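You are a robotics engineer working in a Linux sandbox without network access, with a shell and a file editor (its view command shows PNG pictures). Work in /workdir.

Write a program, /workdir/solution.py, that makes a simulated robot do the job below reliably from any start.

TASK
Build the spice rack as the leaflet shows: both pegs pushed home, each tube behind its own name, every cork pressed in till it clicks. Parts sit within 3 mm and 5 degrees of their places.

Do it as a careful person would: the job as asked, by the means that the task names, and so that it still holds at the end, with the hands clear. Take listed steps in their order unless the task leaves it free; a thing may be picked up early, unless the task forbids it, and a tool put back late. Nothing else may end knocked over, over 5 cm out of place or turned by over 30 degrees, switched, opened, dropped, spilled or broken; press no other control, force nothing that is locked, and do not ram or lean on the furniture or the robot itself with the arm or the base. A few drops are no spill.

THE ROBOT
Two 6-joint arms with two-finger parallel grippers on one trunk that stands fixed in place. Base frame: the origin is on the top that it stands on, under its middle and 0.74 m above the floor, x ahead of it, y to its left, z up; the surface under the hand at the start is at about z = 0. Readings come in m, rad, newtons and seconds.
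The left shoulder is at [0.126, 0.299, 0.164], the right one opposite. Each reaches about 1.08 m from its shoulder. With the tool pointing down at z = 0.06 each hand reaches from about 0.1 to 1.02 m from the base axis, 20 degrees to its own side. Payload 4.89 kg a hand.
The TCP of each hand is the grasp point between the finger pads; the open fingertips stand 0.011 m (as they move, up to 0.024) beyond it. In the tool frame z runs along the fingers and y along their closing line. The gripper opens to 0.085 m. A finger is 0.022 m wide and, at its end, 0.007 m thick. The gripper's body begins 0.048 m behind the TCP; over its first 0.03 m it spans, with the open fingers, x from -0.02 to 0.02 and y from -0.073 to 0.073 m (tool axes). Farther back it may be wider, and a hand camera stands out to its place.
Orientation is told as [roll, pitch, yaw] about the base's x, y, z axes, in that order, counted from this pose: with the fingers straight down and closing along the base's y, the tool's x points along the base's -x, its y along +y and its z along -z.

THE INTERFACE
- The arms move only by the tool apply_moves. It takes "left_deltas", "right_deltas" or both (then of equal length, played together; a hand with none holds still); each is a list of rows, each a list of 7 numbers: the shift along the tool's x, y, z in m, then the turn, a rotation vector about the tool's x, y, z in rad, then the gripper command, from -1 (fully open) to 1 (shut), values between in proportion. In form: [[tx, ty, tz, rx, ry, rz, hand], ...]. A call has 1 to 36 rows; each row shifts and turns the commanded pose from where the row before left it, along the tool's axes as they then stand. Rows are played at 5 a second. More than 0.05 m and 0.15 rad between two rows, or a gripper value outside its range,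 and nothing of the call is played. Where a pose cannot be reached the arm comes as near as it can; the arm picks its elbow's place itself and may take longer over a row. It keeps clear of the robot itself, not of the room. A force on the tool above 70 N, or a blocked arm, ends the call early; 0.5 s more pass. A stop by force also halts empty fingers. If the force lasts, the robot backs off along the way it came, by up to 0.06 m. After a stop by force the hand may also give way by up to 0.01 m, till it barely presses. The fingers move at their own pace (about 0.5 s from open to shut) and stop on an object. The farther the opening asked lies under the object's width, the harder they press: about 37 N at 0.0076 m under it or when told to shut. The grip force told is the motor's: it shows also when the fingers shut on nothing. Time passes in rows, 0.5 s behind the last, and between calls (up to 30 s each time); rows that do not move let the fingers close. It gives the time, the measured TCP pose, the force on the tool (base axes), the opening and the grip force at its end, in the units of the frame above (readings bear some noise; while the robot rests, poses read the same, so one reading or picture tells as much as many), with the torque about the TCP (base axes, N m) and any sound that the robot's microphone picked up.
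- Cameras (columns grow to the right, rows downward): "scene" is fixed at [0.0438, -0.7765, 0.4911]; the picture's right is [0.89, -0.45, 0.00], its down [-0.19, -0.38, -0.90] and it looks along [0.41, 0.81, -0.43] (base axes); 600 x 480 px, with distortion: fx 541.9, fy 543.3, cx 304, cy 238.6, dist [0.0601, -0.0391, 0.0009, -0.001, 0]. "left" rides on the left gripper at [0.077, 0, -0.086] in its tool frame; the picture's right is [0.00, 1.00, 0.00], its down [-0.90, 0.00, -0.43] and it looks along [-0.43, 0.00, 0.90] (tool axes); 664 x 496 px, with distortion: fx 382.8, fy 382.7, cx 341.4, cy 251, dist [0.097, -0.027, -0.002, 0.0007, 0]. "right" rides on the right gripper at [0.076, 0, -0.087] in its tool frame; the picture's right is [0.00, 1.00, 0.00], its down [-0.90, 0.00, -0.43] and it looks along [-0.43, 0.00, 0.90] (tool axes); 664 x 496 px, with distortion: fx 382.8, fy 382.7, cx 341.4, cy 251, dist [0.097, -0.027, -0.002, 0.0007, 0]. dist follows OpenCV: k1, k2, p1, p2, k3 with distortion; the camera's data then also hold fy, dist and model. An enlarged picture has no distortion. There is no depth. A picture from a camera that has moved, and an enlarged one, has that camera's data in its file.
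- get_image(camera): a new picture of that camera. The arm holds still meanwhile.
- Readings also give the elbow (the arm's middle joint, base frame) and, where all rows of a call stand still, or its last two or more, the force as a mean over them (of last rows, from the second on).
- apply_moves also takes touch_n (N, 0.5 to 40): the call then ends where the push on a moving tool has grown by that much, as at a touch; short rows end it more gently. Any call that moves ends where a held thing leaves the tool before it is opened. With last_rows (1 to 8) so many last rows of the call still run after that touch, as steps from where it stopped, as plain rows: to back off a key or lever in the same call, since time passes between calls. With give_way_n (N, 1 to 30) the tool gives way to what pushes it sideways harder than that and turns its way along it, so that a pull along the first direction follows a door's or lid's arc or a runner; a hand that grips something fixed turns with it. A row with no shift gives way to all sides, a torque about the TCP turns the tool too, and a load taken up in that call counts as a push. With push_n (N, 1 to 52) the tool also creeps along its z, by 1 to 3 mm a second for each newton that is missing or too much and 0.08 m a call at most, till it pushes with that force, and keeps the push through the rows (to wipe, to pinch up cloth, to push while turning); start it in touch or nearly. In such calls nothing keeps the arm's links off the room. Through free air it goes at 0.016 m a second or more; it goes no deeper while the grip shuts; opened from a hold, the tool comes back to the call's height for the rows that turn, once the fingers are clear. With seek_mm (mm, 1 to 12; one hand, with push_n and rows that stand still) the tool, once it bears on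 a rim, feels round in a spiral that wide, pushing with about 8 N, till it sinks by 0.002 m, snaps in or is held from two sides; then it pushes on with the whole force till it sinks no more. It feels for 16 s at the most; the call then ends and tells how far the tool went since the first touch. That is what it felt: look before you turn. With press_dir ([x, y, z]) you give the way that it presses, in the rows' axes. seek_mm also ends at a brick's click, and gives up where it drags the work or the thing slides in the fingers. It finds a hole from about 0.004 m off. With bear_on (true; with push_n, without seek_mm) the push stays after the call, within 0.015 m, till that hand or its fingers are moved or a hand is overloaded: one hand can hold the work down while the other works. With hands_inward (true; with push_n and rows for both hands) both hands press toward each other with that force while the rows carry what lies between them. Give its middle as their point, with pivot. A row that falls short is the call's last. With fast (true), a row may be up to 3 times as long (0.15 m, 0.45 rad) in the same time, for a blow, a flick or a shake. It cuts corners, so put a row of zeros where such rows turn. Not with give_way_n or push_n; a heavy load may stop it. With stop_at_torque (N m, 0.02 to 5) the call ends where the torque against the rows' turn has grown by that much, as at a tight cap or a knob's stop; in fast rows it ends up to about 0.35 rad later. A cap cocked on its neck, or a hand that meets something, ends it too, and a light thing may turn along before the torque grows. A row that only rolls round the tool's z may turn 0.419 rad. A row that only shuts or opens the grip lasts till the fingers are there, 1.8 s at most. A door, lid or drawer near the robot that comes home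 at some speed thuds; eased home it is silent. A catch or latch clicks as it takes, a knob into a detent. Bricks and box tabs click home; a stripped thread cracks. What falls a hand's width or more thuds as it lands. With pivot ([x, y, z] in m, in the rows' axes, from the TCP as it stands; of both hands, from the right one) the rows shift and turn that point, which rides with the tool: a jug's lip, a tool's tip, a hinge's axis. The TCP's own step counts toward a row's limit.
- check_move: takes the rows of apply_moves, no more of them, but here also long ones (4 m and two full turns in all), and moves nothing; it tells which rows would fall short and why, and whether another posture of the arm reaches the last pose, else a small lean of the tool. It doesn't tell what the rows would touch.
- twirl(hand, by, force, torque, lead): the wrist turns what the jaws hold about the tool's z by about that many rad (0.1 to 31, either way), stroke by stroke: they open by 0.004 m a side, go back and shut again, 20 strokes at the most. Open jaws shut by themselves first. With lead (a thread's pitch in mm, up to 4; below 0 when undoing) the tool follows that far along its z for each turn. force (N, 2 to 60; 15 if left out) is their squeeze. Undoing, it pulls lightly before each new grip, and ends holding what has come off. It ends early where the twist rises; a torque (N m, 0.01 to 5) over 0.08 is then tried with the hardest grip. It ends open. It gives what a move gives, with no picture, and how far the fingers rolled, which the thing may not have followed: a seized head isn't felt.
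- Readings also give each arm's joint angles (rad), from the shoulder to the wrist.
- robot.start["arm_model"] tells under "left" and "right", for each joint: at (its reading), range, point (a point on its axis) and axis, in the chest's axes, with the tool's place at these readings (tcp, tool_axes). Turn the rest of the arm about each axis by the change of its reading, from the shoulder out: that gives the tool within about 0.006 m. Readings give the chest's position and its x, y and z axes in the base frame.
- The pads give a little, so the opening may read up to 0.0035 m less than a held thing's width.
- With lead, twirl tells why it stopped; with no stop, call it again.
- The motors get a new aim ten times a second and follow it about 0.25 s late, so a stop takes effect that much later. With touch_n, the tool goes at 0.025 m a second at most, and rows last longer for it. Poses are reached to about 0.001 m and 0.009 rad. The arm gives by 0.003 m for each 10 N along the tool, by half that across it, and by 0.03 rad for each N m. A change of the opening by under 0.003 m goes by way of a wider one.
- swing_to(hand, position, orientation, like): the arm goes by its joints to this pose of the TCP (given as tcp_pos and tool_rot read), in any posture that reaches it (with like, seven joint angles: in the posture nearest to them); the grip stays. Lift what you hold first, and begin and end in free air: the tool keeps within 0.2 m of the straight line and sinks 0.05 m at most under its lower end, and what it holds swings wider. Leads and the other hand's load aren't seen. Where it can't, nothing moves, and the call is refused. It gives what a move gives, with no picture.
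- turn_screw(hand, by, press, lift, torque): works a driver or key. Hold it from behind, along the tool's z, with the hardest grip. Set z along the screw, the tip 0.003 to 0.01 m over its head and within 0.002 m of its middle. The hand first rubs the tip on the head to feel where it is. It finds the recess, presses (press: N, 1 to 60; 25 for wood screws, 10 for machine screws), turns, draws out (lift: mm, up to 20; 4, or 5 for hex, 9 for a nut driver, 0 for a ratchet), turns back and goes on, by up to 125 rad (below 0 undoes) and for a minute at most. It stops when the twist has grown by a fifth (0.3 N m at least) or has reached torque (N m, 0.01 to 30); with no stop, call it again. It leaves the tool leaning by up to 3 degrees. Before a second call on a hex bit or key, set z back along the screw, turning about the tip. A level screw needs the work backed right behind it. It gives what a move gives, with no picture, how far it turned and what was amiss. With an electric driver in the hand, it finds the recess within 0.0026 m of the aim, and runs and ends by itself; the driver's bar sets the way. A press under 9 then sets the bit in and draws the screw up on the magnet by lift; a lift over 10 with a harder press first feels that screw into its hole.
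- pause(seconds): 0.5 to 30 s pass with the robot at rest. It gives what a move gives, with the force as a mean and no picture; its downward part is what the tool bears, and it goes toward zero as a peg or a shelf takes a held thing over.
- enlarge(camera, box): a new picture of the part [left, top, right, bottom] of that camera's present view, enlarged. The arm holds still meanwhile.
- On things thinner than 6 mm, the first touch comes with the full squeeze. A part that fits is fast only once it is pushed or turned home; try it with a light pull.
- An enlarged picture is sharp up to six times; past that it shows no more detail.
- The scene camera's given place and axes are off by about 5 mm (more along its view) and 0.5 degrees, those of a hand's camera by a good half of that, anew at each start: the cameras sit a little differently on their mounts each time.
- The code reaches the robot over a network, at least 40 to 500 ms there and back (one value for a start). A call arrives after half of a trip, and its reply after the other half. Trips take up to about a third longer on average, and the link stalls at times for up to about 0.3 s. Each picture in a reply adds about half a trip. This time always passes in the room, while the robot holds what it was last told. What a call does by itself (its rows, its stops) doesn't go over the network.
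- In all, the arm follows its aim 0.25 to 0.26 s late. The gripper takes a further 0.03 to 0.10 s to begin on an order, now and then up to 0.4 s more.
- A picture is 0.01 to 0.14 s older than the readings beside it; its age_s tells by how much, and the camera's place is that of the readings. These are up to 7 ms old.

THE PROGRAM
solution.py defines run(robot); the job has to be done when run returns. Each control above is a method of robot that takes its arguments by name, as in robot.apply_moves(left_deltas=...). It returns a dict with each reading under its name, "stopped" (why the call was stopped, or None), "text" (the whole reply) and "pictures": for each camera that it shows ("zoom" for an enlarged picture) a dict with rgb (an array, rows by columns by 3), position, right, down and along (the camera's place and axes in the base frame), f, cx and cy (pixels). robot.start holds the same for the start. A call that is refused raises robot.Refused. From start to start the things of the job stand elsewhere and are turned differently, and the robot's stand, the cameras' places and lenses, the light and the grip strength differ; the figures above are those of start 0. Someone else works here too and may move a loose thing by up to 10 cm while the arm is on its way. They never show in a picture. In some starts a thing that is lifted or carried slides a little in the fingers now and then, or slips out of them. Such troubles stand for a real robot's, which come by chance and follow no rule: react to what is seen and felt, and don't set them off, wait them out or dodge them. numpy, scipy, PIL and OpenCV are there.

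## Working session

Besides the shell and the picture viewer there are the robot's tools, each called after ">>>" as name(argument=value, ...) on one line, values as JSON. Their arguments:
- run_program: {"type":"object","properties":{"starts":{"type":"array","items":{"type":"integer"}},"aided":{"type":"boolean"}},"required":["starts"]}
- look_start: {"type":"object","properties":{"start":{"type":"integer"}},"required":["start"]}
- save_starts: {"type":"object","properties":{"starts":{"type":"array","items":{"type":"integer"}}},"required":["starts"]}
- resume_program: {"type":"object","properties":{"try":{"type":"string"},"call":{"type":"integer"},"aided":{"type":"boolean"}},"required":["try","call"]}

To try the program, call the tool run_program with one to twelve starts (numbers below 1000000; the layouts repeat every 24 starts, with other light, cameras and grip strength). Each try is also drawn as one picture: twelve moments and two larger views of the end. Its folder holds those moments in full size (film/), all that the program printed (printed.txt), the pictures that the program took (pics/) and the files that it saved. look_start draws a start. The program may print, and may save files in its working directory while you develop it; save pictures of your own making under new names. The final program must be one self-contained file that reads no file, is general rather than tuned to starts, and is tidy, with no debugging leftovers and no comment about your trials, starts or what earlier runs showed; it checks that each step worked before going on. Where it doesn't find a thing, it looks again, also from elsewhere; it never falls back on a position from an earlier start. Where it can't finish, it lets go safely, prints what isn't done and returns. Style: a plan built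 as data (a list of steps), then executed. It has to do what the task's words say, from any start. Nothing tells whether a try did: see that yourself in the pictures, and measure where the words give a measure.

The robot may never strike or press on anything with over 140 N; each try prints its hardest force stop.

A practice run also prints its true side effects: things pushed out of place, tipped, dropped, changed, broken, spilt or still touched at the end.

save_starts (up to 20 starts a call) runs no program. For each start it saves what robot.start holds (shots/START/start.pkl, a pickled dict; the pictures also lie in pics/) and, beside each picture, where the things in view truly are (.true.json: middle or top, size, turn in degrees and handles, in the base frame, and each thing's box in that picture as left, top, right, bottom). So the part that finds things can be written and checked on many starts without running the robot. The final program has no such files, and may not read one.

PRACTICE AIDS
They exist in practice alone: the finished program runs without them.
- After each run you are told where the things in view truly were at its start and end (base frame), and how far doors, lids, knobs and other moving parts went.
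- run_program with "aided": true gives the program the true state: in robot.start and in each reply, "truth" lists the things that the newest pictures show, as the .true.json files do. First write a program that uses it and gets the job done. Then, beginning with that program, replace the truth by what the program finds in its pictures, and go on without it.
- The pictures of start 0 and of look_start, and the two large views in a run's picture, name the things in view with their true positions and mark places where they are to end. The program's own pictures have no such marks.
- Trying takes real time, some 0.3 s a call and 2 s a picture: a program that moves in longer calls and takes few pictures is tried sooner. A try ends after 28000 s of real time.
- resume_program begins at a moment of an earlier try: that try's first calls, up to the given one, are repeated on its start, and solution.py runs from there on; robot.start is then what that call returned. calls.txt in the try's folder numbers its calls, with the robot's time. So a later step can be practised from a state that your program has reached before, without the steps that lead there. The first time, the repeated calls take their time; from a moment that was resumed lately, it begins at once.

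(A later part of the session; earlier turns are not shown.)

>>> run_program(starts=[300,304,309], aided=true)

```text
start 300: the program ran to its end; ended at 971 s after 575 calls; force stops 0; side effects: none; picture: runs/039_start300/film.png
truly, at the start (base frame, m): slate plinth middle [0.291, 0.0, 0.012], turned -92.0 degrees; oak upright middle [0.255, -0.235, 0.051], turned -1.0 degrees; walnut peg middle [0.453, 0.014, 0.008], turned 34.0 degrees; oak upright middle [0.448, -0.165, 0.051], turned -133.0 degrees; walnut peg middle [0.402, -0.108, 0.008], turned 114.0 degrees; oak rail middle [0.129, 0.124, 0.007], turned -80.0 degrees; red pepper tube middle [0.372, 0.282, 0.073], turned -74.0 degrees; oregano tube middle [0.42, 0.324, 0.073], turned -74.0 degrees; turmeric tube middle [0.357, 0.334, 0.073], turned -74.0 degrees; cajun tube middle [0.406, 0.376, 0.073], turned -74.0 degrees; garlic tube middle [0.343, 0.386, 0.073], turned -74.0 degrees; cayenne tube middle [0.386, 0.23, 0.073], turned -74.0 degrees; curry tube middle [0.435, 0.272, 0.073], turned -74.0 degrees; cork stopper middle [0.222, -0.328, 0.013], turned -83.0 degrees; cork stopper middle [0.553, -0.342, 0.013], turned -176.0 degrees; cork stopper middle [0.33, -0.391, 0.013], turned -13.0 degrees
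truly, at the end (base frame, m): slate plinth middle [0.291, 0.0, 0.012], turned -92.0 degrees; oak upright middle [0.296, -0.158, 0.061], turned 88.0 degrees; walnut peg middle [0.292, 0.158, 0.094], turned -91.0 degrees; oak upright middle [0.306, 0.157, 0.061], turned -92.0 degrees; walnut peg middle [0.283, -0.158, 0.094], turned -92.0 degrees; oak rail middle [0.301, 0.0, 0.083], turned -92.0 degrees; red pepper tube middle [0.306, 0.119, 0.079], turned -91.0 degrees; oregano tube middle [0.304, 0.079, 0.079], turned -92.0 degrees; turmeric tube middle [0.303, 0.039, 0.079], turned -90.0 degrees; cajun tube middle [0.3, -0.001, 0.079], turned -99.0 degrees; garlic tube middle [0.3, -0.041, 0.079], turned -91.0 degrees; cayenne tube middle [0.298, -0.08, 0.079], turned -92.0 degrees; curry tube middle [0.298, -0.12, 0.079], turned -92.0 degrees; cork stopper middle [0.304, 0.079, 0.145], turned -53.0 degrees; cork stopper middle [0.3, -0.001, 0.145], turned -122.0 degrees; cork stopper middle [0.3, -0.041, 0.145], turned 61.0 degrees
The rack is built.
real 1323s cpu 52s calls 575 pics 78

start 304: the program ran to its end; ended at 1130 s after 411 calls; force stops 0; side effects: none; picture: runs/039_start304/film.png
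truly, at the start (base frame, m): slate plinth middle [0.249, 0.11, 0.012], turned -91.0 degrees; oak upright middle [0.123, -0.291, 0.051], turned 9.0 degrees; walnut peg middle [0.49, 0.245, 0.008], turned 164.0 degrees; oak upright middle [0.537, -0.26, 0.051], turned -104.0 degrees; walnut peg middle [0.484, 0.036, 0.008], turned -97.0 degrees; oak rail middle [0.384, 0.119, 0.007], turned 99.0 degrees; red pepper tube middle [0.381, 0.408, 0.073], turned -98.0 degrees; oregano tube middle [0.442, 0.427, 0.073], turned -98.0 degrees; turmeric tube middle [0.388, 0.462, 0.073], turned -98.0 degrees; cajun tube middle [0.45, 0.481, 0.073], turned -98.0 degrees; garlic tube middle [0.396, 0.515, 0.073], turned -98.0 degrees; cayenne tube middle [0.374, 0.355, 0.073], turned -98.0 degrees; curry tube middle [0.435, 0.374, 0.073], turned -98.0 degrees; cork stopper middle [0.178, -0.152, 0.013], turned 159.0 degrees; cork stopper middle [0.49, -0.035, 0.013], turned 65.0 degrees; cork stopper middle [0.195, -0.259, 0.013], turned -136.0 degrees
truly, at the end (base frame, m): slate plinth middle [0.249, 0.11, 0.012], turned -91.0 degrees; oak upright middle [0.165, -0.329, 0.022], turned 17.0 degrees; walnut peg middle [0.49, 0.245, 0.008], turned 164.0 degrees; oak upright middle [0.263, 0.267, 0.061], turned -91.0 degrees; oak rail middle [0.384, 0.119, 0.007], turned 99.0 degrees; red pepper tube middle [0.381, 0.408, 0.073], turned -98.0 degrees; oregano tube middle [0.442, 0.427, 0.073], turned -98.0 degrees; turmeric tube middle [0.388, 0.462, 0.073], turned -98.0 degrees; cajun tube middle [0.45, 0.481, 0.073], turned -98.0 degrees; garlic tube middle [0.396, 0.515, 0.073], turned -98.0 degrees; cayenne tube middle [0.374, 0.355, 0.073], turned -98.0 degrees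; curry tube middle [0.435, 0.374, 0.073], turned -98.0 degrees; cork stopper middle [0.178, -0.152, 0.013], turned 159.0 degrees; cork stopper middle [0.49, -0.035, 0.013], turned 65.0 degrees; cork stopper middle [0.195, -0.259, 0.013], turned -136.0 degrees; cork stopper middle [0.401, -0.358, 0.013], turned -77.0 degrees
Not done: upright 2, rail, peg 1, peg 2, tube 1, tube 2, tube 3, tube 4, tube 5, tube 6, tube 7, cork 1, cork 2, cork 3, cork 4, cork 5, cork 6, cork 7
real 1943s cpu 1000s calls 411 pics 107

start 309: the program ran to its end; ended at 947 s after 498 calls; force stops 0; side effects: none; picture: runs/039_start309/film.png
truly, at the start (base frame, m): slate plinth middle [0.306, 0.108, 0.012], turned -87.0 degrees; oak upright middle [0.475, -0.33, 0.051], turned -98.0 degrees; walnut peg middle [0.473, 0.248, 0.008], turned -143.0 degrees; oak upright middle [0.269, -0.282, 0.022], turned 106.0 degrees; walnut peg middle [0.465, 0.013, 0.008], turned -149.0 degrees; oak rail middle [0.4, 0.085, 0.007], turned -91.0 degrees; red pepper tube middle [0.407, 0.374, 0.073], turned -90.0 degrees; oregano tube middle [0.465, 0.402, 0.073], turned -90.0 degrees; turmeric tube middle [0.406, 0.428, 0.073], turned -90.0 degrees; cajun tube middle [0.464, 0.456, 0.073], turned -90.0 degrees; garlic tube middle [0.406, 0.482, 0.073], turned -90.0 degrees; cayenne tube middle [0.407, 0.32, 0.073], turned -90.0 degrees; curry tube middle [0.465, 0.348, 0.073], turned -90.0 degrees; cork stopper middle [0.207, 0.124, 0.013], turned -119.0 degrees; cork stopper middle [0.125, -0.125, 0.013], turned 10.0 degrees; cork stopper middle [0.124, -0.306, 0.013], turned -13.0 degrees
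truly, at the end (base frame, m): slate plinth middle [0.306, 0.108, 0.012], turned -87.0 degrees; oak upright middle [0.309, 0.267, 0.061], turned -87.0 degrees; walnut peg middle [0.31, -0.05, 0.094], turned -87.0 degrees; oak upright middle [0.325, -0.049, 0.061], turned -87.0 degrees; walnut peg middle [0.295, 0.266, 0.094], turned -87.0 degrees; oak rail middle [0.317, 0.109, 0.083], turned -87.0 degrees; red pepper tube middle [0.311, 0.229, 0.079], turned -84.0 degrees; oregano tube middle [0.312, 0.188, 0.079], turned -93.0 degrees; turmeric tube middle [0.315, 0.149, 0.079], turned -86.0 degrees; cajun tube middle [0.317, 0.11, 0.079], turned -89.0 degrees; garlic tube middle [0.32, 0.069, 0.079], turned -88.0 degrees; cayenne tube middle [0.32, 0.029, 0.079], turned -87.0 degrees; curry tube middle [0.323, -0.011, 0.079], turned -86.0 degrees; cork stopper middle [0.315, 0.149, 0.145], turned -134.0 degrees; cork stopper middle [0.317, 0.11, 0.145], turned 46.0 degrees; cork stopper middle [0.323, -0.011, 0.145], turned 19.0 degrees
The rack is built.
real 1222s cpu 57s calls 498 pics 80
```

```bash
cd /workdir; md5sum solution.py /tmp/final_038.py; echo; grep -vE "^   fit|^   yaw" runs/039_start304/log.txt | cut -c1-210 | head -150
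```

```text
8327f329f3cc188bd518b8c6551a3730  solution.py
e8db7e550a8caf2297199dd9dcbc1114  /tmp/final_038.py

stock {'plinth': 1, 'leaflet': 1, 'rail': 1, 'block': 1, 'holder': 1, 'tube': 7, 'upright': 2, 'peg': 2, 'cork': 7} [  20. -496.] [746. 690.]
== upright 1 call 56 t=92
pick upright  at [ 536.2 -260.3   50.5] right cost 0.6 lean 0 call 60
   call 63 t=132 right pick F=[-0.2  0.7  0.5] gap=0.034
   call 65 t=136 right pick F=[ 1.1 -0.6 -0.5] gap=0.018
   HOLD upright v17 [ 0.2 -0.3  5.6 -1.2 -2.1  2.3]
   call 70 t=148 right lead_in F=[ 0.3  0.2 -0.5] gap=0.018
   call 75 t=156 right lead_in F=[-0.9  0.5  0.3] gap=0.018 stopped in row 8 (right hand): the force on the tool changed by as much as was asked; the commanded pose now l
   short 0.3
   out 1.5
== upright 2 call 78 t=159
pick upright  at [ 122.7 -291.5   50.5] left cost 1.6 lean 0 call 84
   call 87 t=187 left pick F=[ 0.5  1.4 -0.2] gap=0.034
   call 89 t=191 left pick F=[-0.6  0.2  1. ] gap=0.0182
   call 91 t=194 left travel F=[ 0.3  0.8 -0.1] gap=0.0 stopped in row 11 (left hand): the held thing left the tool; the commanded pose is now the measured one
!! upright 2: the upright slipped out of the fingers
stock {'plinth': 1, 'leaflet': 1, 'rail': 1, 'block': 1, 'holder': 1, 'tube': 7, 'upright': 2, 'peg': 2, 'cork': 7} [  20. -496.] [746. 690.]
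   check 105 right hand would fall short: row 16 (row 16: the arm would meet the robot's body; short by 0.008 m and 0.0 rad; another posture of the arm reaches the last pose)
   check 106 right hand would fall short: row 16 (row 16: the arm would meet the robot's body; short by 0.008 m and 0.0 rad; another posture of the arm reaches the last pose)
   check 107 right hand would fall short: row 16 (row 16: the arm would meet the robot's body; short by 0.008 m and 0.0 rad; another posture of the arm reaches the last pose)
   check 110 left hand would fall short: row 21 (row 21: the arm would meet the robot's body; short by 0.012 m and 0.0 rad; another posture of the arm reaches the last pose)
   check 111 left hand would fall short: row 23 (row 23: the arm would meet the robot's body; short by 0.012 m and 0.0 rad; another posture of the arm reaches the last pose)
   check 112 left hand would fall short: row 22 (row 22: the arm would meet the robot's body; short by 0.01 m and 0.0 rad; another posture of the arm reaches the last pose)
   check 113 right hand would fall short: row 25 (row 25: the arm would meet the robot's body; short by 0.013 m and 0.0 rad; another posture of the arm reaches the last pose)
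   check 114 right hand would fall short: row 25 (row 25: the arm would meet the robot's body; short by 0.013 m and 0.0 rad; another posture of the arm reaches the last pose)
   check 115 right hand would fall short: row 25 (row 25: the arm would meet the robot's body; short by 0.013 m and 0.0 rad; another posture of the arm reaches the last pose)
pick-drag upright [ 165.1 -329.3   22. ]
!! upright 2: no way to grip the upright, nor to draw it out
stock {'plinth': 1, 'leaflet': 1, 'rail': 1, 'block': 1, 'holder': 1, 'tube': 7, 'upright': 2, 'peg': 2, 'cork': 7} [  20. -496.] [746. 690.]
pick-drag upright [ 165.4 -329.3   22. ]
!! upright 2: no way to grip the upright, nor to draw it out
stock {'plinth': 1, 'leaflet': 1, 'rail': 1, 'block': 1, 'holder': 1, 'tube': 7, 'upright': 2, 'peg': 2, 'cork': 7} [  20. -496.] [746. 690.]
pick-drag upright [ 165.7 -329.4   22. ]
!! upright 2: no way to grip the upright, nor to draw it out
stock {'plinth': 1, 'leaflet': 1, 'rail': 1, 'block': 1, 'holder': 1, 'tube': 7, 'upright': 1, 'peg': 2, 'cork': 7} [  20. -496.] [746. 690.]
   out None
   fallen_in []
stock {'plinth': 1, 'leaflet': 1, 'rail': 1, 'block': 1, 'holder': 1, 'tube': 7, 'upright': 2, 'peg': 2, 'cork': 7} [  20. -496.] [746. 690.]
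pick-drag upright [ 165. -329.   22.]
!! upright 2: no way to grip the upright, nor to draw it out
stock {'plinth': 1, 'leaflet': 1, 'rail': 1, 'block': 1, 'holder': 1, 'tube': 7, 'upright': 1, 'peg': 2, 'cork': 7} [  20. -496.] [746. 690.]
   out None
   fallen_in []
stock {'plinth': 1, 'leaflet': 1, 'rail': 1, 'block': 1, 'holder': 1, 'tube': 7, 'upright': 2, 'peg': 2, 'cork': 7} [  20. -496.] [746. 690.]
pick-drag upright [ 164.9 -329.2   22. ]
!! upright 2: no way to grip the upright, nor to draw it out
stock {'plinth': 1, 'leaflet': 1, 'rail': 1, 'block': 1, 'holder': 1, 'tube': 7, 'upright': 1, 'peg': 1, 'cork': 7} [  20. -496.] [746. 690.]
   out None
   fallen_in []
stock {'plinth': 1, 'leaflet': 1, 'rail': 1, 'block': 1, 'holder': 1, 'tube': 7, 'upright': 2, 'peg': 2, 'cork': 7} [  20. -496.] [746. 690.]
pick-drag upright [668.5 306.8  22. ]
!! upright 2: no way to grip the upright, nor to draw it out
stock {'plinth': 1, 'leaflet': 1, 'rail': 1, 'block': 1, 'holder': 1, 'tube': 7, 'upright': 1, 'peg': 2, 'cork': 7} [  20. -496.] [746. 690.]
   out None
   fallen_in []
stock {'plinth': 1, 'leaflet': 1, 'rail': 1, 'block': 1, 'holder': 1, 'tube': 7, 'upright': 1, 'peg': 2, 'cork': 7} [  20. -496.] [746. 690.]
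   out None
   fallen_in []
stock {'plinth': 1, 'leaflet': 1, 'rail': 1, 'block': 1, 'holder': 1, 'tube': 7, 'upright': 1, 'peg': 2, 'cork': 6} [  20. -496.] [746. 690.]
   out None
   fallen_in []
stock {'plinth': 1, 'leaflet': 1, 'rail': 1, 'block': 1, 'holder': 1, 'tube': 7, 'upright': 2, 'peg': 2, 'cork': 7} [  20. -496.] [746. 690.]
pick upright  at [ 156.6 -331.6    9. ] left cost 9.3 lean 135 call 329
!! upright 2: the upright is not where it was
stock {'plinth': 1, 'leaflet': 1, 'rail': 1, 'block': 1, 'holder': 1, 'tube': 7, 'upright': 1, 'peg': 2, 'cork': 7} [  20. -496.] [746. 690.]
   out None
   fallen_in []
stock {'plinth': 1, 'leaflet': 1, 'rail': 1, 'block': 1, 'holder': 1, 'tube': 7, 'upright': 1, 'peg': 2, 'cork': 7} [  20. -496.] [746. 690.]
   out None
   fallen_in []
stock {'plinth': 1, 'leaflet': 1, 'rail': 1, 'block': 1, 'holder': 1, 'tube': 7, 'upright': 1, 'peg': 2, 'cork': 6} [  20. -496.] [746. 690.]
   out None
   fallen_in []
stock {'plinth': 1, 'leaflet': 1, 'rail': 1, 'block': 1, 'holder': 1, 'tube': 7, 'upright': 2, 'peg': 2, 'cork': 7} [  20. -496.] [746. 690.]
pick-drag upright [ 165.3 -329.2   22. ]
!! upright 2: no way to grip the upright, nor to draw it out
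!! Not done: upright 2, rail, peg 1, peg 2, tube 1, tube 2, tube 3, tube 4, tube 5, tube 6, tube 7, cork 1, cork 2, cork 3, cork 4, cork 5, cork 6, cork 7
```

```bash
cd /workdir && for s in 300 309; do echo "#### $s"; grep -E "^== (tube|cork)|yaw |^pick (tube)|!!|HOLD tube" runs/039_start$s/log.txt | sed -e 's/apply_moves //' -e 's/ tube (/ (/' | cut -c1-150 | sed -n 8,130p; done
```

```text
#### 300
!! peg 2: stopped 22 mm short of its seat
!! peg 2: stopped 24 mm short of its seat
== tube 1 call 291 t=467
pick tube tube 1 at [372.1 282.3  74.6] left cost 0.2 lean 0 call 293
   yaw 298 ['feel', 'pick', '_pick'] red pepper (-74.0, 0, 0.1) [0.372, 0.281] tool -60.1 rel -13.9 gap 0.0248
   yaw 300 ['follow', 'travel', 'put_in'] red pepper (-91.0, 0, 0.2) [0.307, 0.12] tool -76.6 rel -14.4 gap 0.0248
   HOLD tube v37 [ 0.4  1.5 -0.   1.8 -0.6 -0. ]
   yaw 302 ['follow', 'glide', 'lead_in'] red pepper (-91.0, 0, 0.2) [0.305, 0.12] tool -76.6 rel -14.4 gap 0.0248
   yaw 303 ['feel', 'lead_in', 'g'] red pepper (-91.0, 0, 0.16) [0.303, 0.12] tool -76.9 rel -14.1 gap 0.0248
   yaw 304 ['follow', 'aim', 'lead_in'] red pepper (-91.0, 0, 0.16) [0.304, 0.12] tool -76.9 rel -14.1 gap 0.0248
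   yaw 305 ['follow', 'aim', 'lead_in'] red pepper (-91.0, 0, 0.16) [0.305, 0.12] tool -76.9 rel -14.1 gap 0.0248
   yaw 306 ['follow', 'aim', 'lead_in'] red pepper (-91.0, 0, 0.16) [0.305, 0.12] tool -76.9 rel -14.1 gap 0.0248
   yaw 307 ['follow', 'aim', 'lead_in'] red pepper (-91.0, 0, 0.16) [0.304, 0.119] tool -76.9 rel -14.1 gap 0.0248
   yaw 308 ['feel', 'lead_in', 'g'] red pepper (-91.0, 0, 0.08) [0.305, 0.119] tool -76.9 rel -14.1 gap 0.0248
== tube 2 call 311 t=505
pick tube tube 2 at [421.2 323.8  74.6] left cost 0.2 lean 0 call 313
   yaw 318 ['feel', 'pick', '_pick'] oregano (-74.0, 0, 0.1) [0.422, 0.324] tool -59.6 rel -14.4 gap 0.0247
   yaw 320 ['follow', 'travel', 'put_in'] oregano (-92.0, 0, 0.2) [0.304, 0.08] tool -76.7 rel -15.3 gap 0.0247
   HOLD tube v40 [ 0.3  1.4  0.   1.7 -2.3 -0. ]
   yaw 322 ['follow', 'glide', 'lead_in'] oregano (-92.0, 0, 0.2) [0.304, 0.08] tool -76.7 rel -15.3 gap 0.0247
   yaw 323 ['feel', 'lead_in', 'g'] oregano (-92.0, 0, 0.16) [0.303, 0.081] tool -77.2 rel -14.8 gap 0.0247
   yaw 324 ['follow', 'aim', 'lead_in'] oregano (-92.0, 0, 0.16) [0.303, 0.08] tool -76.7 rel -15.3 gap 0.0247
   yaw 325 ['follow', 'aim', 'lead_in'] oregano (-92.0, 0, 0.16) [0.303, 0.08] tool -76.7 rel -15.3 gap 0.0247
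   yaw 326 ['follow', 'aim', 'lead_in'] oregano (-92.0, 0, 0.16) [0.304, 0.08] tool -77.1 rel -14.9 gap 0.0247
   yaw 327 ['follow', 'aim', 'lead_in'] oregano (-92.0, 0, 0.16) [0.303, 0.079] tool -77.1 rel -14.9 gap 0.0247
   yaw 328 ['feel', 'lead_in', 'g'] oregano (-92.0, 0, 0.08) [0.303, 0.079] tool -76.8 rel -15.2 gap 0.0247
== tube 3 call 331 t=542
pick tube tube 3 at [358.  334.2  74.6] left cost 0.2 lean 0 call 333
   yaw 337 ['grip', 'pick', '_pick'] turmeric (-75.0, 0, 0.07) [0.358, 0.334] tool -74.9 rel -0.1 gap 0.0245
   yaw 338 ['feel', 'pick', '_pick'] turmeric (-75.0, 0, 0.1) [0.358, 0.334] tool -74.9 rel -0.1 gap 0.0245
   yaw 340 ['follow', 'travel', 'put_in'] turmeric (-91.0, 0, 0.2) [0.301, 0.039] tool -91.9 rel 0.9 gap 0.0245
   HOLD tube v43 [ 0.3  1.6  0.   1.6 -2.3 -0. ]
   yaw 342 ['follow', 'glide', 'lead_in'] turmeric (-91.0, 0, 0.2) [0.305, 0.04] tool -91.9 rel 0.9 gap 0.0245
   yaw 343 ['feel', 'lead_in', 'g'] turmeric (-91.0, 0, 0.16) [0.302, 0.039] tool -91.9 rel 0.9 gap 0.0245
   yaw 344 ['follow', 'aim', 'lead_in'] turmeric (-91.0, 0, 0.16) [0.301, 0.04] tool -91.9 rel 0.9 gap 0.0245
   yaw 345 ['follow', 'aim', 'lead_in'] turmeric (-91.0, 0, 0.16) [0.302, 0.04] tool -91.9 rel 0.9 gap 0.0245
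   yaw 346 ['follow', 'aim', 'lead_in'] turmeric (-91.0, 0, 0.16) [0.303, 0.039] tool -91.9 rel 0.9 gap 0.0245
   yaw 347 ['follow', 'aim', 'lead_in'] turmeric (-91.0, 0, 0.16) [0.302, 0.039] tool -91.9 rel 0.9 gap 0.0245
   yaw 348 ['feel', 'lead_in', 'g'] turmeric (-91.0, 0, 0.08) [0.301, 0.04] tool -91.9 rel 0.9 gap 0.0245
== tube 4 call 351 t=580
pick tube tube 4 at [406.8 375.8  74.6] left cost 0.2 lean 0 call 353
   yaw 358 ['feel', 'pick', '_pick'] cajun (-74.0, 0, 0.1) [0.407, 0.376] tool -59.9 rel -14.1 gap 0.0249
   yaw 360 ['follow', 'travel', 'put_in'] cajun (-99.0, 0, 0.2) [0.305, 0.0] tool -77.0 rel -22.0 gap 0.0249
   HOLD tube v46 [ 0.1  1.2 -0.  -1.4 -5.3 -0. ]
   yaw 362 ['follow', 'glide', 'lead_in'] cajun (-99.0, 0, 0.2) [0.299, -0.001] tool -77.0 rel -22.0 gap 0.0249
   yaw 363 ['feel', 'lead_in', 'g'] cajun (-98.0, 0, 0.16) [0.302, 0.001] tool -76.6 rel -21.4 gap 0.0249
   yaw 364 ['follow', 'aim', 'lead_in'] cajun (-98.0, 0, 0.16) [0.302, 0.0] tool -76.6 rel -21.4 gap 0.0249
   yaw 365 ['follow', 'aim', 'lead_in'] cajun (-99.0, 0, 0.16) [0.301, 0.0] tool -77.1 rel -21.9 gap 0.0249
   yaw 366 ['follow', 'aim', 'lead_in'] cajun (-99.0, 0, 0.16) [0.3, 0.0] tool -77.1 rel -21.9 gap 0.0249
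   yaw 367 ['follow', 'aim', 'lead_in'] cajun (-98.0, 0, 0.16) [0.301, -0.001] tool -76.6 rel -21.4 gap 0.0249
   yaw 368 ['feel', 'lead_in', 'g'] cajun (-99.0, 0, 0.08) [0.3, -0.001] tool -77.1 rel -21.9 gap 0.0249
== tube 5 call 371 t=618
pick tube tube 5 at [343.6 386.1  74.6] left cost 0.2 lean 0 call 373
   yaw 378 ['feel', 'pick', '_pick'] garlic (-74.0, 0, 0.1) [0.342, 0.388] tool -60.0 rel -14.0 gap 0.0248
   yaw 380 ['follow', 'travel', 'put_in'] garlic (-91.0, 0, 0.2) [0.303, -0.043] tool -76.5 rel -14.5 gap 0.0248
   HOLD tube v49 [-0.   1.4  0.   2.4 -0.4 -0. ]
   yaw 382 ['follow', 'glide', 'lead_in'] garlic (-91.0, 0, 0.2) [0.299, -0.04] tool -77.0 rel -14.0 gap 0.0248
   yaw 383 ['feel', 'lead_in', 'g'] garlic (-91.0, 0, 0.16) [0.3, -0.04] tool -77.0 rel -14.0 gap 0.0248
   yaw 384 ['follow', 'aim', 'lead_in'] garlic (-91.0, 0, 0.16) [0.3, -0.04] tool -77.0 rel -14.0 gap 0.0248
   yaw 385 ['follow', 'aim', 'lead_in'] garlic (-91.0, 0, 0.16) [0.3, -0.041] tool -77.0 rel -14.0 gap 0.0248
   yaw 386 ['follow', 'aim', 'lead_in'] garlic (-91.0, 0, 0.16) [0.3, -0.04] tool -76.5 rel -14.5 gap 0.0248
   yaw 387 ['follow', 'aim', 'lead_in'] garlic (-91.0, 0, 0.16) [0.3, -0.041] tool -77.0 rel -14.0 gap 0.0248
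   yaw 388 ['feel', 'lead_in', 'g'] garlic (-91.0, 0, 0.08) [0.301, -0.041] tool -76.5 rel -14.5 gap 0.0248
== tube 6 call 391 t=657
pick tube tube 6 at [386.7 230.7  74.6] left cost 0.2 lean 0 call 393
   yaw 398 ['feel', 'pick', '_pick'] cayenne (-74.0, 0, 0.1) [0.387, 0.231] tool -75.0 rel 1.0 gap 0.0243
   yaw 400 ['follow', 'travel', 'put_in'] cayenne (-91.0, 0, 0.2) [0.301, -0.081] tool -91.5 rel 0.5 gap 0.0243
   HOLD tube v52 [ 0.6  1.3  0.  -4.6 -1.3 -0. ]
   yaw 402 ['follow', 'glide', 'lead_in'] cayenne (-91.0, 0, 0.2) [0.299, -0.08] tool -92.0 rel 1.0 gap 0.0243
   yaw 403 ['feel', 'lead_in', 'g'] cayenne (-91.0, 0, 0.16) [0.298, -0.081] tool -92.0 rel 1.0 gap 0.0243
   yaw 404 ['follow', 'aim', 'lead_in'] cayenne (-92.0, 0, 0.16) [0.298, -0.08] tool -92.0 rel -0.0 gap 0.0243
   yaw 405 ['follow', 'aim', 'lead_in'] cayenne (-92.0, 0, 0.16) [0.298, -0.08] tool -92.0 rel -0.0 gap 0.0243
   yaw 406 ['follow', 'aim', 'lead_in'] cayenne (-92.0, 0, 0.16) [0.298, -0.081] tool -92.0 rel -0.0 gap 0.0243
   yaw 407 ['follow', 'aim', 'lead_in'] cayenne (-92.0, 0, 0.16) [0.298, -0.081] tool -92.0 rel -0.0 gap 0.0243
   yaw 408 ['feel', 'lead_in', 'g'] cayenne (-92.0, 1, 0.08) [0.298, -0.081] tool -92.0 rel 0.0 gap 0.0243
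== tube 7 call 411 t=695
pick tube tube 7 at [435.7 271.7  74.6] left cost 0.2 lean 0 call 413
   yaw 418 ['feel', 'pick', '_pick'] curry (-74.0, 0, 0.1) [0.435, 0.273] tool -59.7 rel -14.3 gap 0.0245
   yaw 420 ['follow', 'travel', 'put_in'] curry (-92.0, 1, 0.2) [0.298, -0.121] tool -77.0 rel -15.0 gap 0.0245
   HOLD tube v55 [ 0.2  1.   0.   7.2  0.  -0. ]
   yaw 422 ['follow', 'glide', 'lead_in'] curry (-92.0, 0, 0.2) [0.297, -0.121] tool -77.0 rel -15.0 gap 0.0245
   yaw 423 ['feel', 'lead_in', 'g'] curry (-92.0, 0, 0.16) [0.298, -0.12] tool -77.0 rel -15.0 gap 0.0245
   yaw 424 ['follow', 'aim', 'lead_in'] curry (-92.0, 0, 0.16) [0.298, -0.12] tool -77.0 rel -15.0 gap 0.0245
   yaw 425 ['follow', 'aim', 'lead_in'] curry (-91.0, 0, 0.16) [0.297, -0.12] tool -76.6 rel -14.4 gap 0.0245
   yaw 426 ['follow', 'aim', 'lead_in'] curry (-91.0, 0, 0.16) [0.297, -0.121] tool -76.7 rel -14.3 gap 0.0245
   yaw 427 ['follow', 'aim', 'lead_in'] curry (-91.0, 0, 0.16) [0.297, -0.121] tool -76.7 rel -14.3 gap 0.0245
   yaw 428 ['feel', 'lead_in', 'g'] curry (-91.0, 0, 0.08) [0.298, -0.12] tool -76.7 rel -14.3 gap 0.0245
== cork 1 call 431 t=733
== cork 2 call 451 t=765
== cork 3 call 471 t=797
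   yaw 488 ['feel', 'lead_in', 'g'] turmeric (-90.0, 1, 0.08) [0.302, 0.04] tool 88.1 rel -178.1 gap 0.0265
== cork 4 call 491 t=831
== cork 5 call 513 t=870
== cork 6 call 533 t=902
== cork 7 call 553 t=933
   yaw 570 ['feel', 'lead_in', 'g'] curry (-92.0, 1, 0.08) [0.299, -0.119] tool 73.3 rel -165.3 gap 0.0264
!! The rack is built.
#### 309
== tube 1 call 209 t=404
pick tube tube 1 at [406.6 373.5  74.6] left cost 0.8 lean 0 call 213
   yaw 218 ['feel', 'pick', '_pick'] red pepper (-90.0, 0, 0.1) [0.405, 0.375] tool 75.7 rel -165.7 gap 0.0246
   yaw 220 ['follow', 'travel', 'put_in'] red pepper (-85.0, 0, 0.2) [0.314, 0.231] tool 77.8 rel -162.8 gap 0.0246
   HOLD tube v38 [ 0.1 -0.4  0.   4.1 -0.5 -0. ]
   yaw 222 ['follow', 'glide', 'lead_in'] red pepper (-85.0, 0, 0.2) [0.31, 0.228] tool 77.8 rel -162.8 gap 0.0246
   yaw 223 ['feel', 'lead_in', 'g'] red pepper (-85.0, 0, 0.16) [0.311, 0.228] tool 77.8 rel -162.8 gap 0.0246
   yaw 224 ['follow', 'aim', 'lead_in'] red pepper (-85.0, 0, 0.16) [0.31, 0.229] tool 77.8 rel -162.8 gap 0.0246
   yaw 225 ['follow', 'aim', 'lead_in'] red pepper (-85.0, 0, 0.16) [0.31, 0.229] tool 77.8 rel -162.8 gap 0.0246
   yaw 226 ['follow', 'aim', 'lead_in'] red pepper (-85.0, 0, 0.16) [0.31, 0.229] tool 77.8 rel -162.8 gap 0.0246
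   yaw 227 ['feel', 'lead_in', 'g'] red pepper (-85.0, 0, 0.08) [0.311, 0.23] tool 77.8 rel -162.8 gap 0.0246
== tube 2 call 230 t=450
pick tube tube 2 at [464.6 400.2  74.6] left cost 0.2 lean 0 call 232
   yaw 237 ['feel', 'pick', '_pick'] oregano (-91.0, 0, 0.1) [0.464, 0.402] tool -74.7 rel -16.3 gap 0.0249
   yaw 239 ['follow', 'travel', 'put_in'] oregano (-91.0, 0, 0.19) [0.314, 0.189] tool -72.3 rel -18.7 gap 0.0249
   HOLD tube v41 [ 0.6 -0.4  5.   3.2 -2.8  0. ]
   yaw 241 ['follow', 'glide', 'lead_in'] oregano (-91.0, 0, 0.19) [0.312, 0.188] tool -72.3 rel -18.7 gap 0.0249
   yaw 242 ['feel', 'lead_in', 'g'] oregano (-91.0, 0, 0.16) [0.312, 0.188] tool -71.8 rel -19.2 gap 0.0249
   yaw 243 ['follow', 'aim', 'lead_in'] oregano (-91.0, 0, 0.16) [0.313, 0.188] tool -72.3 rel -18.7 gap 0.0249
   yaw 244 ['follow', 'aim', 'lead_in'] oregano (-91.0, 1, 0.16) [0.313, 0.189] tool -72.3 rel -18.7 gap 0.0249
   yaw 245 ['follow', 'aim', 'lead_in'] oregano (-91.0, 0, 0.16) [0.313, 0.188] tool -72.3 rel -18.7 gap 0.0249
   yaw 246 ['follow', 'aim', 'lead_in'] oregano (-91.0, 0, 0.16) [0.313, 0.189] tool -72.3 rel -18.7 gap 0.0249
   yaw 247 ['feel', 'lead_in', 'g'] oregano (-91.0, 0, 0.08) [0.313, 0.189] tool -72.3 rel -18.7 gap 0.0249
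== tube 3 call 257 t=503
pick tube tube 3 at [406.6 427.3  74.6] left cost 0.3 lean 0 call 259
   yaw 264 ['feel', 'pick', '_pick'] turmeric (-88.0, 0, 0.1) [0.406, 0.429] tool 75.4 rel -163.4 gap 0.0248
   yaw 266 ['follow', 'travel', 'put_in'] turmeric (-86.0, 1, 0.19) [0.315, 0.149] tool 77.6 rel -163.6 gap 0.0248
   HOLD tube v45 [ 0.3 -0.4  4.4  6.2 -6.6  0. ]
   yaw 268 ['follow', 'glide', 'lead_in'] turmeric (-86.0, 1, 0.19) [0.315, 0.149] tool 77.6 rel -163.6 gap 0.0248
   yaw 269 ['feel', 'lead_in', 'g'] turmeric (-86.0, 1, 0.16) [0.314, 0.149] tool 77.6 rel -163.6 gap 0.0248
   yaw 270 ['follow', 'aim', 'lead_in'] turmeric (-86.0, 0, 0.16) [0.314, 0.15] tool 78.1 rel -164.1 gap 0.0248
   yaw 271 ['follow', 'aim', 'lead_in'] turmeric (-86.0, 0, 0.16) [0.315, 0.15] tool 77.6 rel -163.6 gap 0.0248
   yaw 272 ['follow', 'aim', 'lead_in'] turmeric (-86.0, 1, 0.16) [0.315, 0.15] tool 77.6 rel -163.6 gap 0.0248
   yaw 273 ['follow', 'aim', 'lead_in'] turmeric (-86.0, 1, 0.16) [0.314, 0.149] tool 78.1 rel -164.1 gap 0.0248
   yaw 274 ['feel', 'lead_in', 'g'] turmeric (-86.0, 0, 0.08) [0.314, 0.149] tool 77.6 rel -163.6 gap 0.0248
== tube 4 call 277 t=544
pick tube tube 4 at [464.6 454.6  74.6] left cost 0.3 lean 0 call 279
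   yaw 284 ['feel', 'pick', '_pick'] cajun (-91.0, 0, 0.1) [0.464, 0.456] tool -74.9 rel -16.1 gap 0.0249
   yaw 286 ['follow', 'travel', 'put_in'] cajun (-89.0, 0, 0.19) [0.319, 0.108] tool -72.1 rel -16.9 gap 0.0249
   HOLD tube v48 [  0.4  -0.1   5.4   4.  -10.7   0. ]
   yaw 288 ['follow', 'glide', 'lead_in'] cajun (-89.0, 0, 0.19) [0.316, 0.108] tool -72.1 rel -16.9 gap 0.0249
   yaw 289 ['feel', 'lead_in', 'g'] cajun (-89.0, 0, 0.16) [0.316, 0.108] tool -72.6 rel -16.4 gap 0.0249
   yaw 290 ['follow', 'aim', 'lead_in'] cajun (-89.0, 0, 0.16) [0.317, 0.108] tool -72.6 rel -16.4 gap 0.0249
   yaw 291 ['follow', 'aim', 'lead_in'] cajun (-89.0, 1, 0.16) [0.317, 0.109] tool -72.1 rel -16.9 gap 0.0249
   yaw 292 ['follow', 'aim', 'lead_in'] cajun (-89.0, 0, 0.16) [0.315, 0.108] tool -72.1 rel -16.9 gap 0.0249
   yaw 293 ['follow', 'aim', 'lead_in'] cajun (-89.0, 0, 0.16) [0.317, 0.108] tool -72.6 rel -16.4 gap 0.0249
   yaw 294 ['feel', 'lead_in', 'g'] cajun (-89.0, 0, 0.08) [0.317, 0.109] tool -72.1 rel -16.9 gap 0.0249
== tube 5 call 297 t=586
pick tube tube 5 at [406.2 481.2  74.6] left cost 0.3 lean 0 call 299
   yaw 304 ['feel', 'pick', '_pick'] garlic (-90.0, 0, 0.1) [0.406, 0.482] tool -74.8 rel -15.2 gap 0.0248
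   yaw 306 ['follow', 'travel', 'put_in'] garlic (-87.0, 0, 0.2) [0.319, 0.069] tool -72.2 rel -14.8 gap 0.0248
   HOLD tube v51 [-0.1  0.1 -0.   3.6 -0.8 -0. ]
   yaw 308 ['follow', 'glide', 'lead_in'] garlic (-87.0, 0, 0.2) [0.318, 0.069] tool -72.2 rel -14.8 gap 0.0248
   yaw 309 ['feel', 'lead_in', 'g'] garlic (-87.0, 0, 0.16) [0.317, 0.069] tool -72.2 rel -14.8 gap 0.0248
   yaw 310 ['follow', 'aim', 'lead_in'] garlic (-87.0, 0, 0.16) [0.318, 0.069] tool -72.2 rel -14.8 gap 0.0248
   yaw 311 ['follow', 'aim', 'lead_in'] garlic (-88.0, 0, 0.16) [0.317, 0.069] tool -72.7 rel -15.3 gap 0.0248
   yaw 312 ['follow', 'aim', 'lead_in'] garlic (-87.0, 0, 0.16) [0.318, 0.069] tool -72.2 rel -14.8 gap 0.0248
   yaw 313 ['follow', 'aim', 'lead_in'] garlic (-87.0, 1, 0.16) [0.319, 0.069] tool -72.2 rel -14.8 gap 0.0248
   yaw 314 ['feel', 'lead_in', 'g'] garlic (-87.0, 0, 0.08) [0.319, 0.069] tool -72.2 rel -14.8 gap 0.0248
== tube 6 call 317 t=627
pick tube tube 6 at [406.7 319.3  74.6] left cost 0.3 lean 0 call 319
   yaw 324 ['feel', 'pick', '_pick'] cayenne (-90.0, 0, 0.1) [0.407, 0.32] tool -90.0 rel 0.0 gap 0.0242
   yaw 326 ['follow', 'travel', 'put_in'] cayenne (-87.0, 0, 0.2) [0.321, 0.028] tool -87.3 rel 0.3 gap 0.0242
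   HOLD tube v54 [-0.2  0.1  0.   1.6 -1.3 -0. ]
   yaw 328 ['follow', 'glide', 'lead_in'] cayenne (-86.0, 0, 0.2) [0.32, 0.029] tool -86.8 rel 0.8 gap 0.0242
   yaw 329 ['feel', 'lead_in', 'g'] cayenne (-87.0, 0, 0.16) [0.32, 0.029] tool -87.3 rel 0.3 gap 0.0242
   yaw 330 ['follow', 'aim', 'lead_in'] cayenne (-87.0, 0, 0.16) [0.32, 0.029] tool -87.3 rel 0.3 gap 0.0242
   yaw 331 ['follow', 'aim', 'lead_in'] cayenne (-87.0, 0, 0.16) [0.321, 0.03] tool -87.3 rel 0.3 gap 0.0242
   yaw 332 ['follow', 'aim', 'lead_in'] cayenne (-87.0, 0, 0.16) [0.32, 0.029] tool -87.3 rel 0.3 gap 0.0242
   yaw 333 ['follow', 'aim', 'lead_in'] cayenne (-87.0, 0, 0.16) [0.32, 0.028] tool -87.3 rel 0.3 gap 0.0242
   yaw 334 ['feel', 'lead_in', 'g'] cayenne (-87.0, 0, 0.08) [0.32, 0.028] tool -87.3 rel 0.3 gap 0.0242
== tube 7 call 337 t=665
pick tube tube 7 at [464.7 346.4  74.6] left cost 0.2 lean 0 call 339
   yaw 344 ['feel', 'pick', '_pick'] curry (-90.0, 0, 0.1) [0.463, 0.348] tool -74.7 rel -15.3 gap 0.0248
   yaw 346 ['follow', 'travel', 'put_in'] curry (-88.0, 0, 0.2) [0.321, -0.01] tool -72.6 rel -15.4 gap 0.0248
   HOLD tube v57 [ 0.2  0.3 -0.   1.1  2.8 -0. ]
   yaw 348 ['follow', 'glide', 'lead_in'] curry (-87.0, 0, 0.2) [0.322, -0.011] tool -72.1 rel -14.9 gap 0.0248
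   yaw 349 ['feel', 'lead_in', 'g'] curry (-87.0, 0, 0.16) [0.321, -0.011] tool -72.1 rel -14.9 gap 0.0248
   yaw 350 ['follow', 'aim', 'lead_in'] curry (-87.0, 0, 0.16) [0.321, -0.011] tool -72.1 rel -14.9 gap 0.0248
   yaw 351 ['follow', 'aim', 'lead_in'] curry (-88.0, 0, 0.16) [0.322, -0.012] tool -72.6 rel -15.4 gap 0.0248
   yaw 352 ['follow', 'aim', 'lead_in'] curry (-87.0, 1, 0.16) [0.322, -0.011] tool -72.1 rel -14.9 gap 0.0248
   yaw 353 ['follow', 'aim', 'lead_in'] curry (-87.0, 0, 0.16) [0.322, -0.011] tool -72.1 rel -14.9 gap 0.0248
   yaw 354 ['feel', 'lead_in', 'g'] curry (-87.0, 0, 0.08) [0.322, -0.012] tool -72.1 rel -14.9 gap 0.0248
== cork 1 call 357 t=705
   yaw 374 ['feel', 'lead_in', 'g'] red pepper (-84.0, 0, 0.08) [0.311, 0.229] tool -42.3 rel -41.7 gap 0.0268
== cork 2 call 377 t=738
   yaw 394 ['feel', 'lead_in', 'g'] oregano (-92.0, 1, 0.08) [0.314, 0.189] tool -58.2 rel -33.8 gap 0.0264
   yaw 395 ['grip', 'let_go', 'put_in'] oregano (-93.0, 0, 0.08) [0.312, 0.188] tool -58.2 rel -34.8 gap 0.0421
== cork 3 call 397 t=772
== cork 4 call 417 t=805
== cork 5 call 437 t=838
   yaw 455 ['grip', 'let_go', 'put_in'] garlic (-88.0, 0, 0.08) [0.32, 0.069] tool -87.6 rel -0.4 gap 0.0429
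== cork 6 call 457 t=872
== cork 7 call 477 t=909
   yaw 493 ['feel', 'lead_in', 'g'] curry (-86.0, 1, 0.08) [0.323, -0.012] tool -86.8 rel 0.8 gap 0.0263
!! The rack is built.
```

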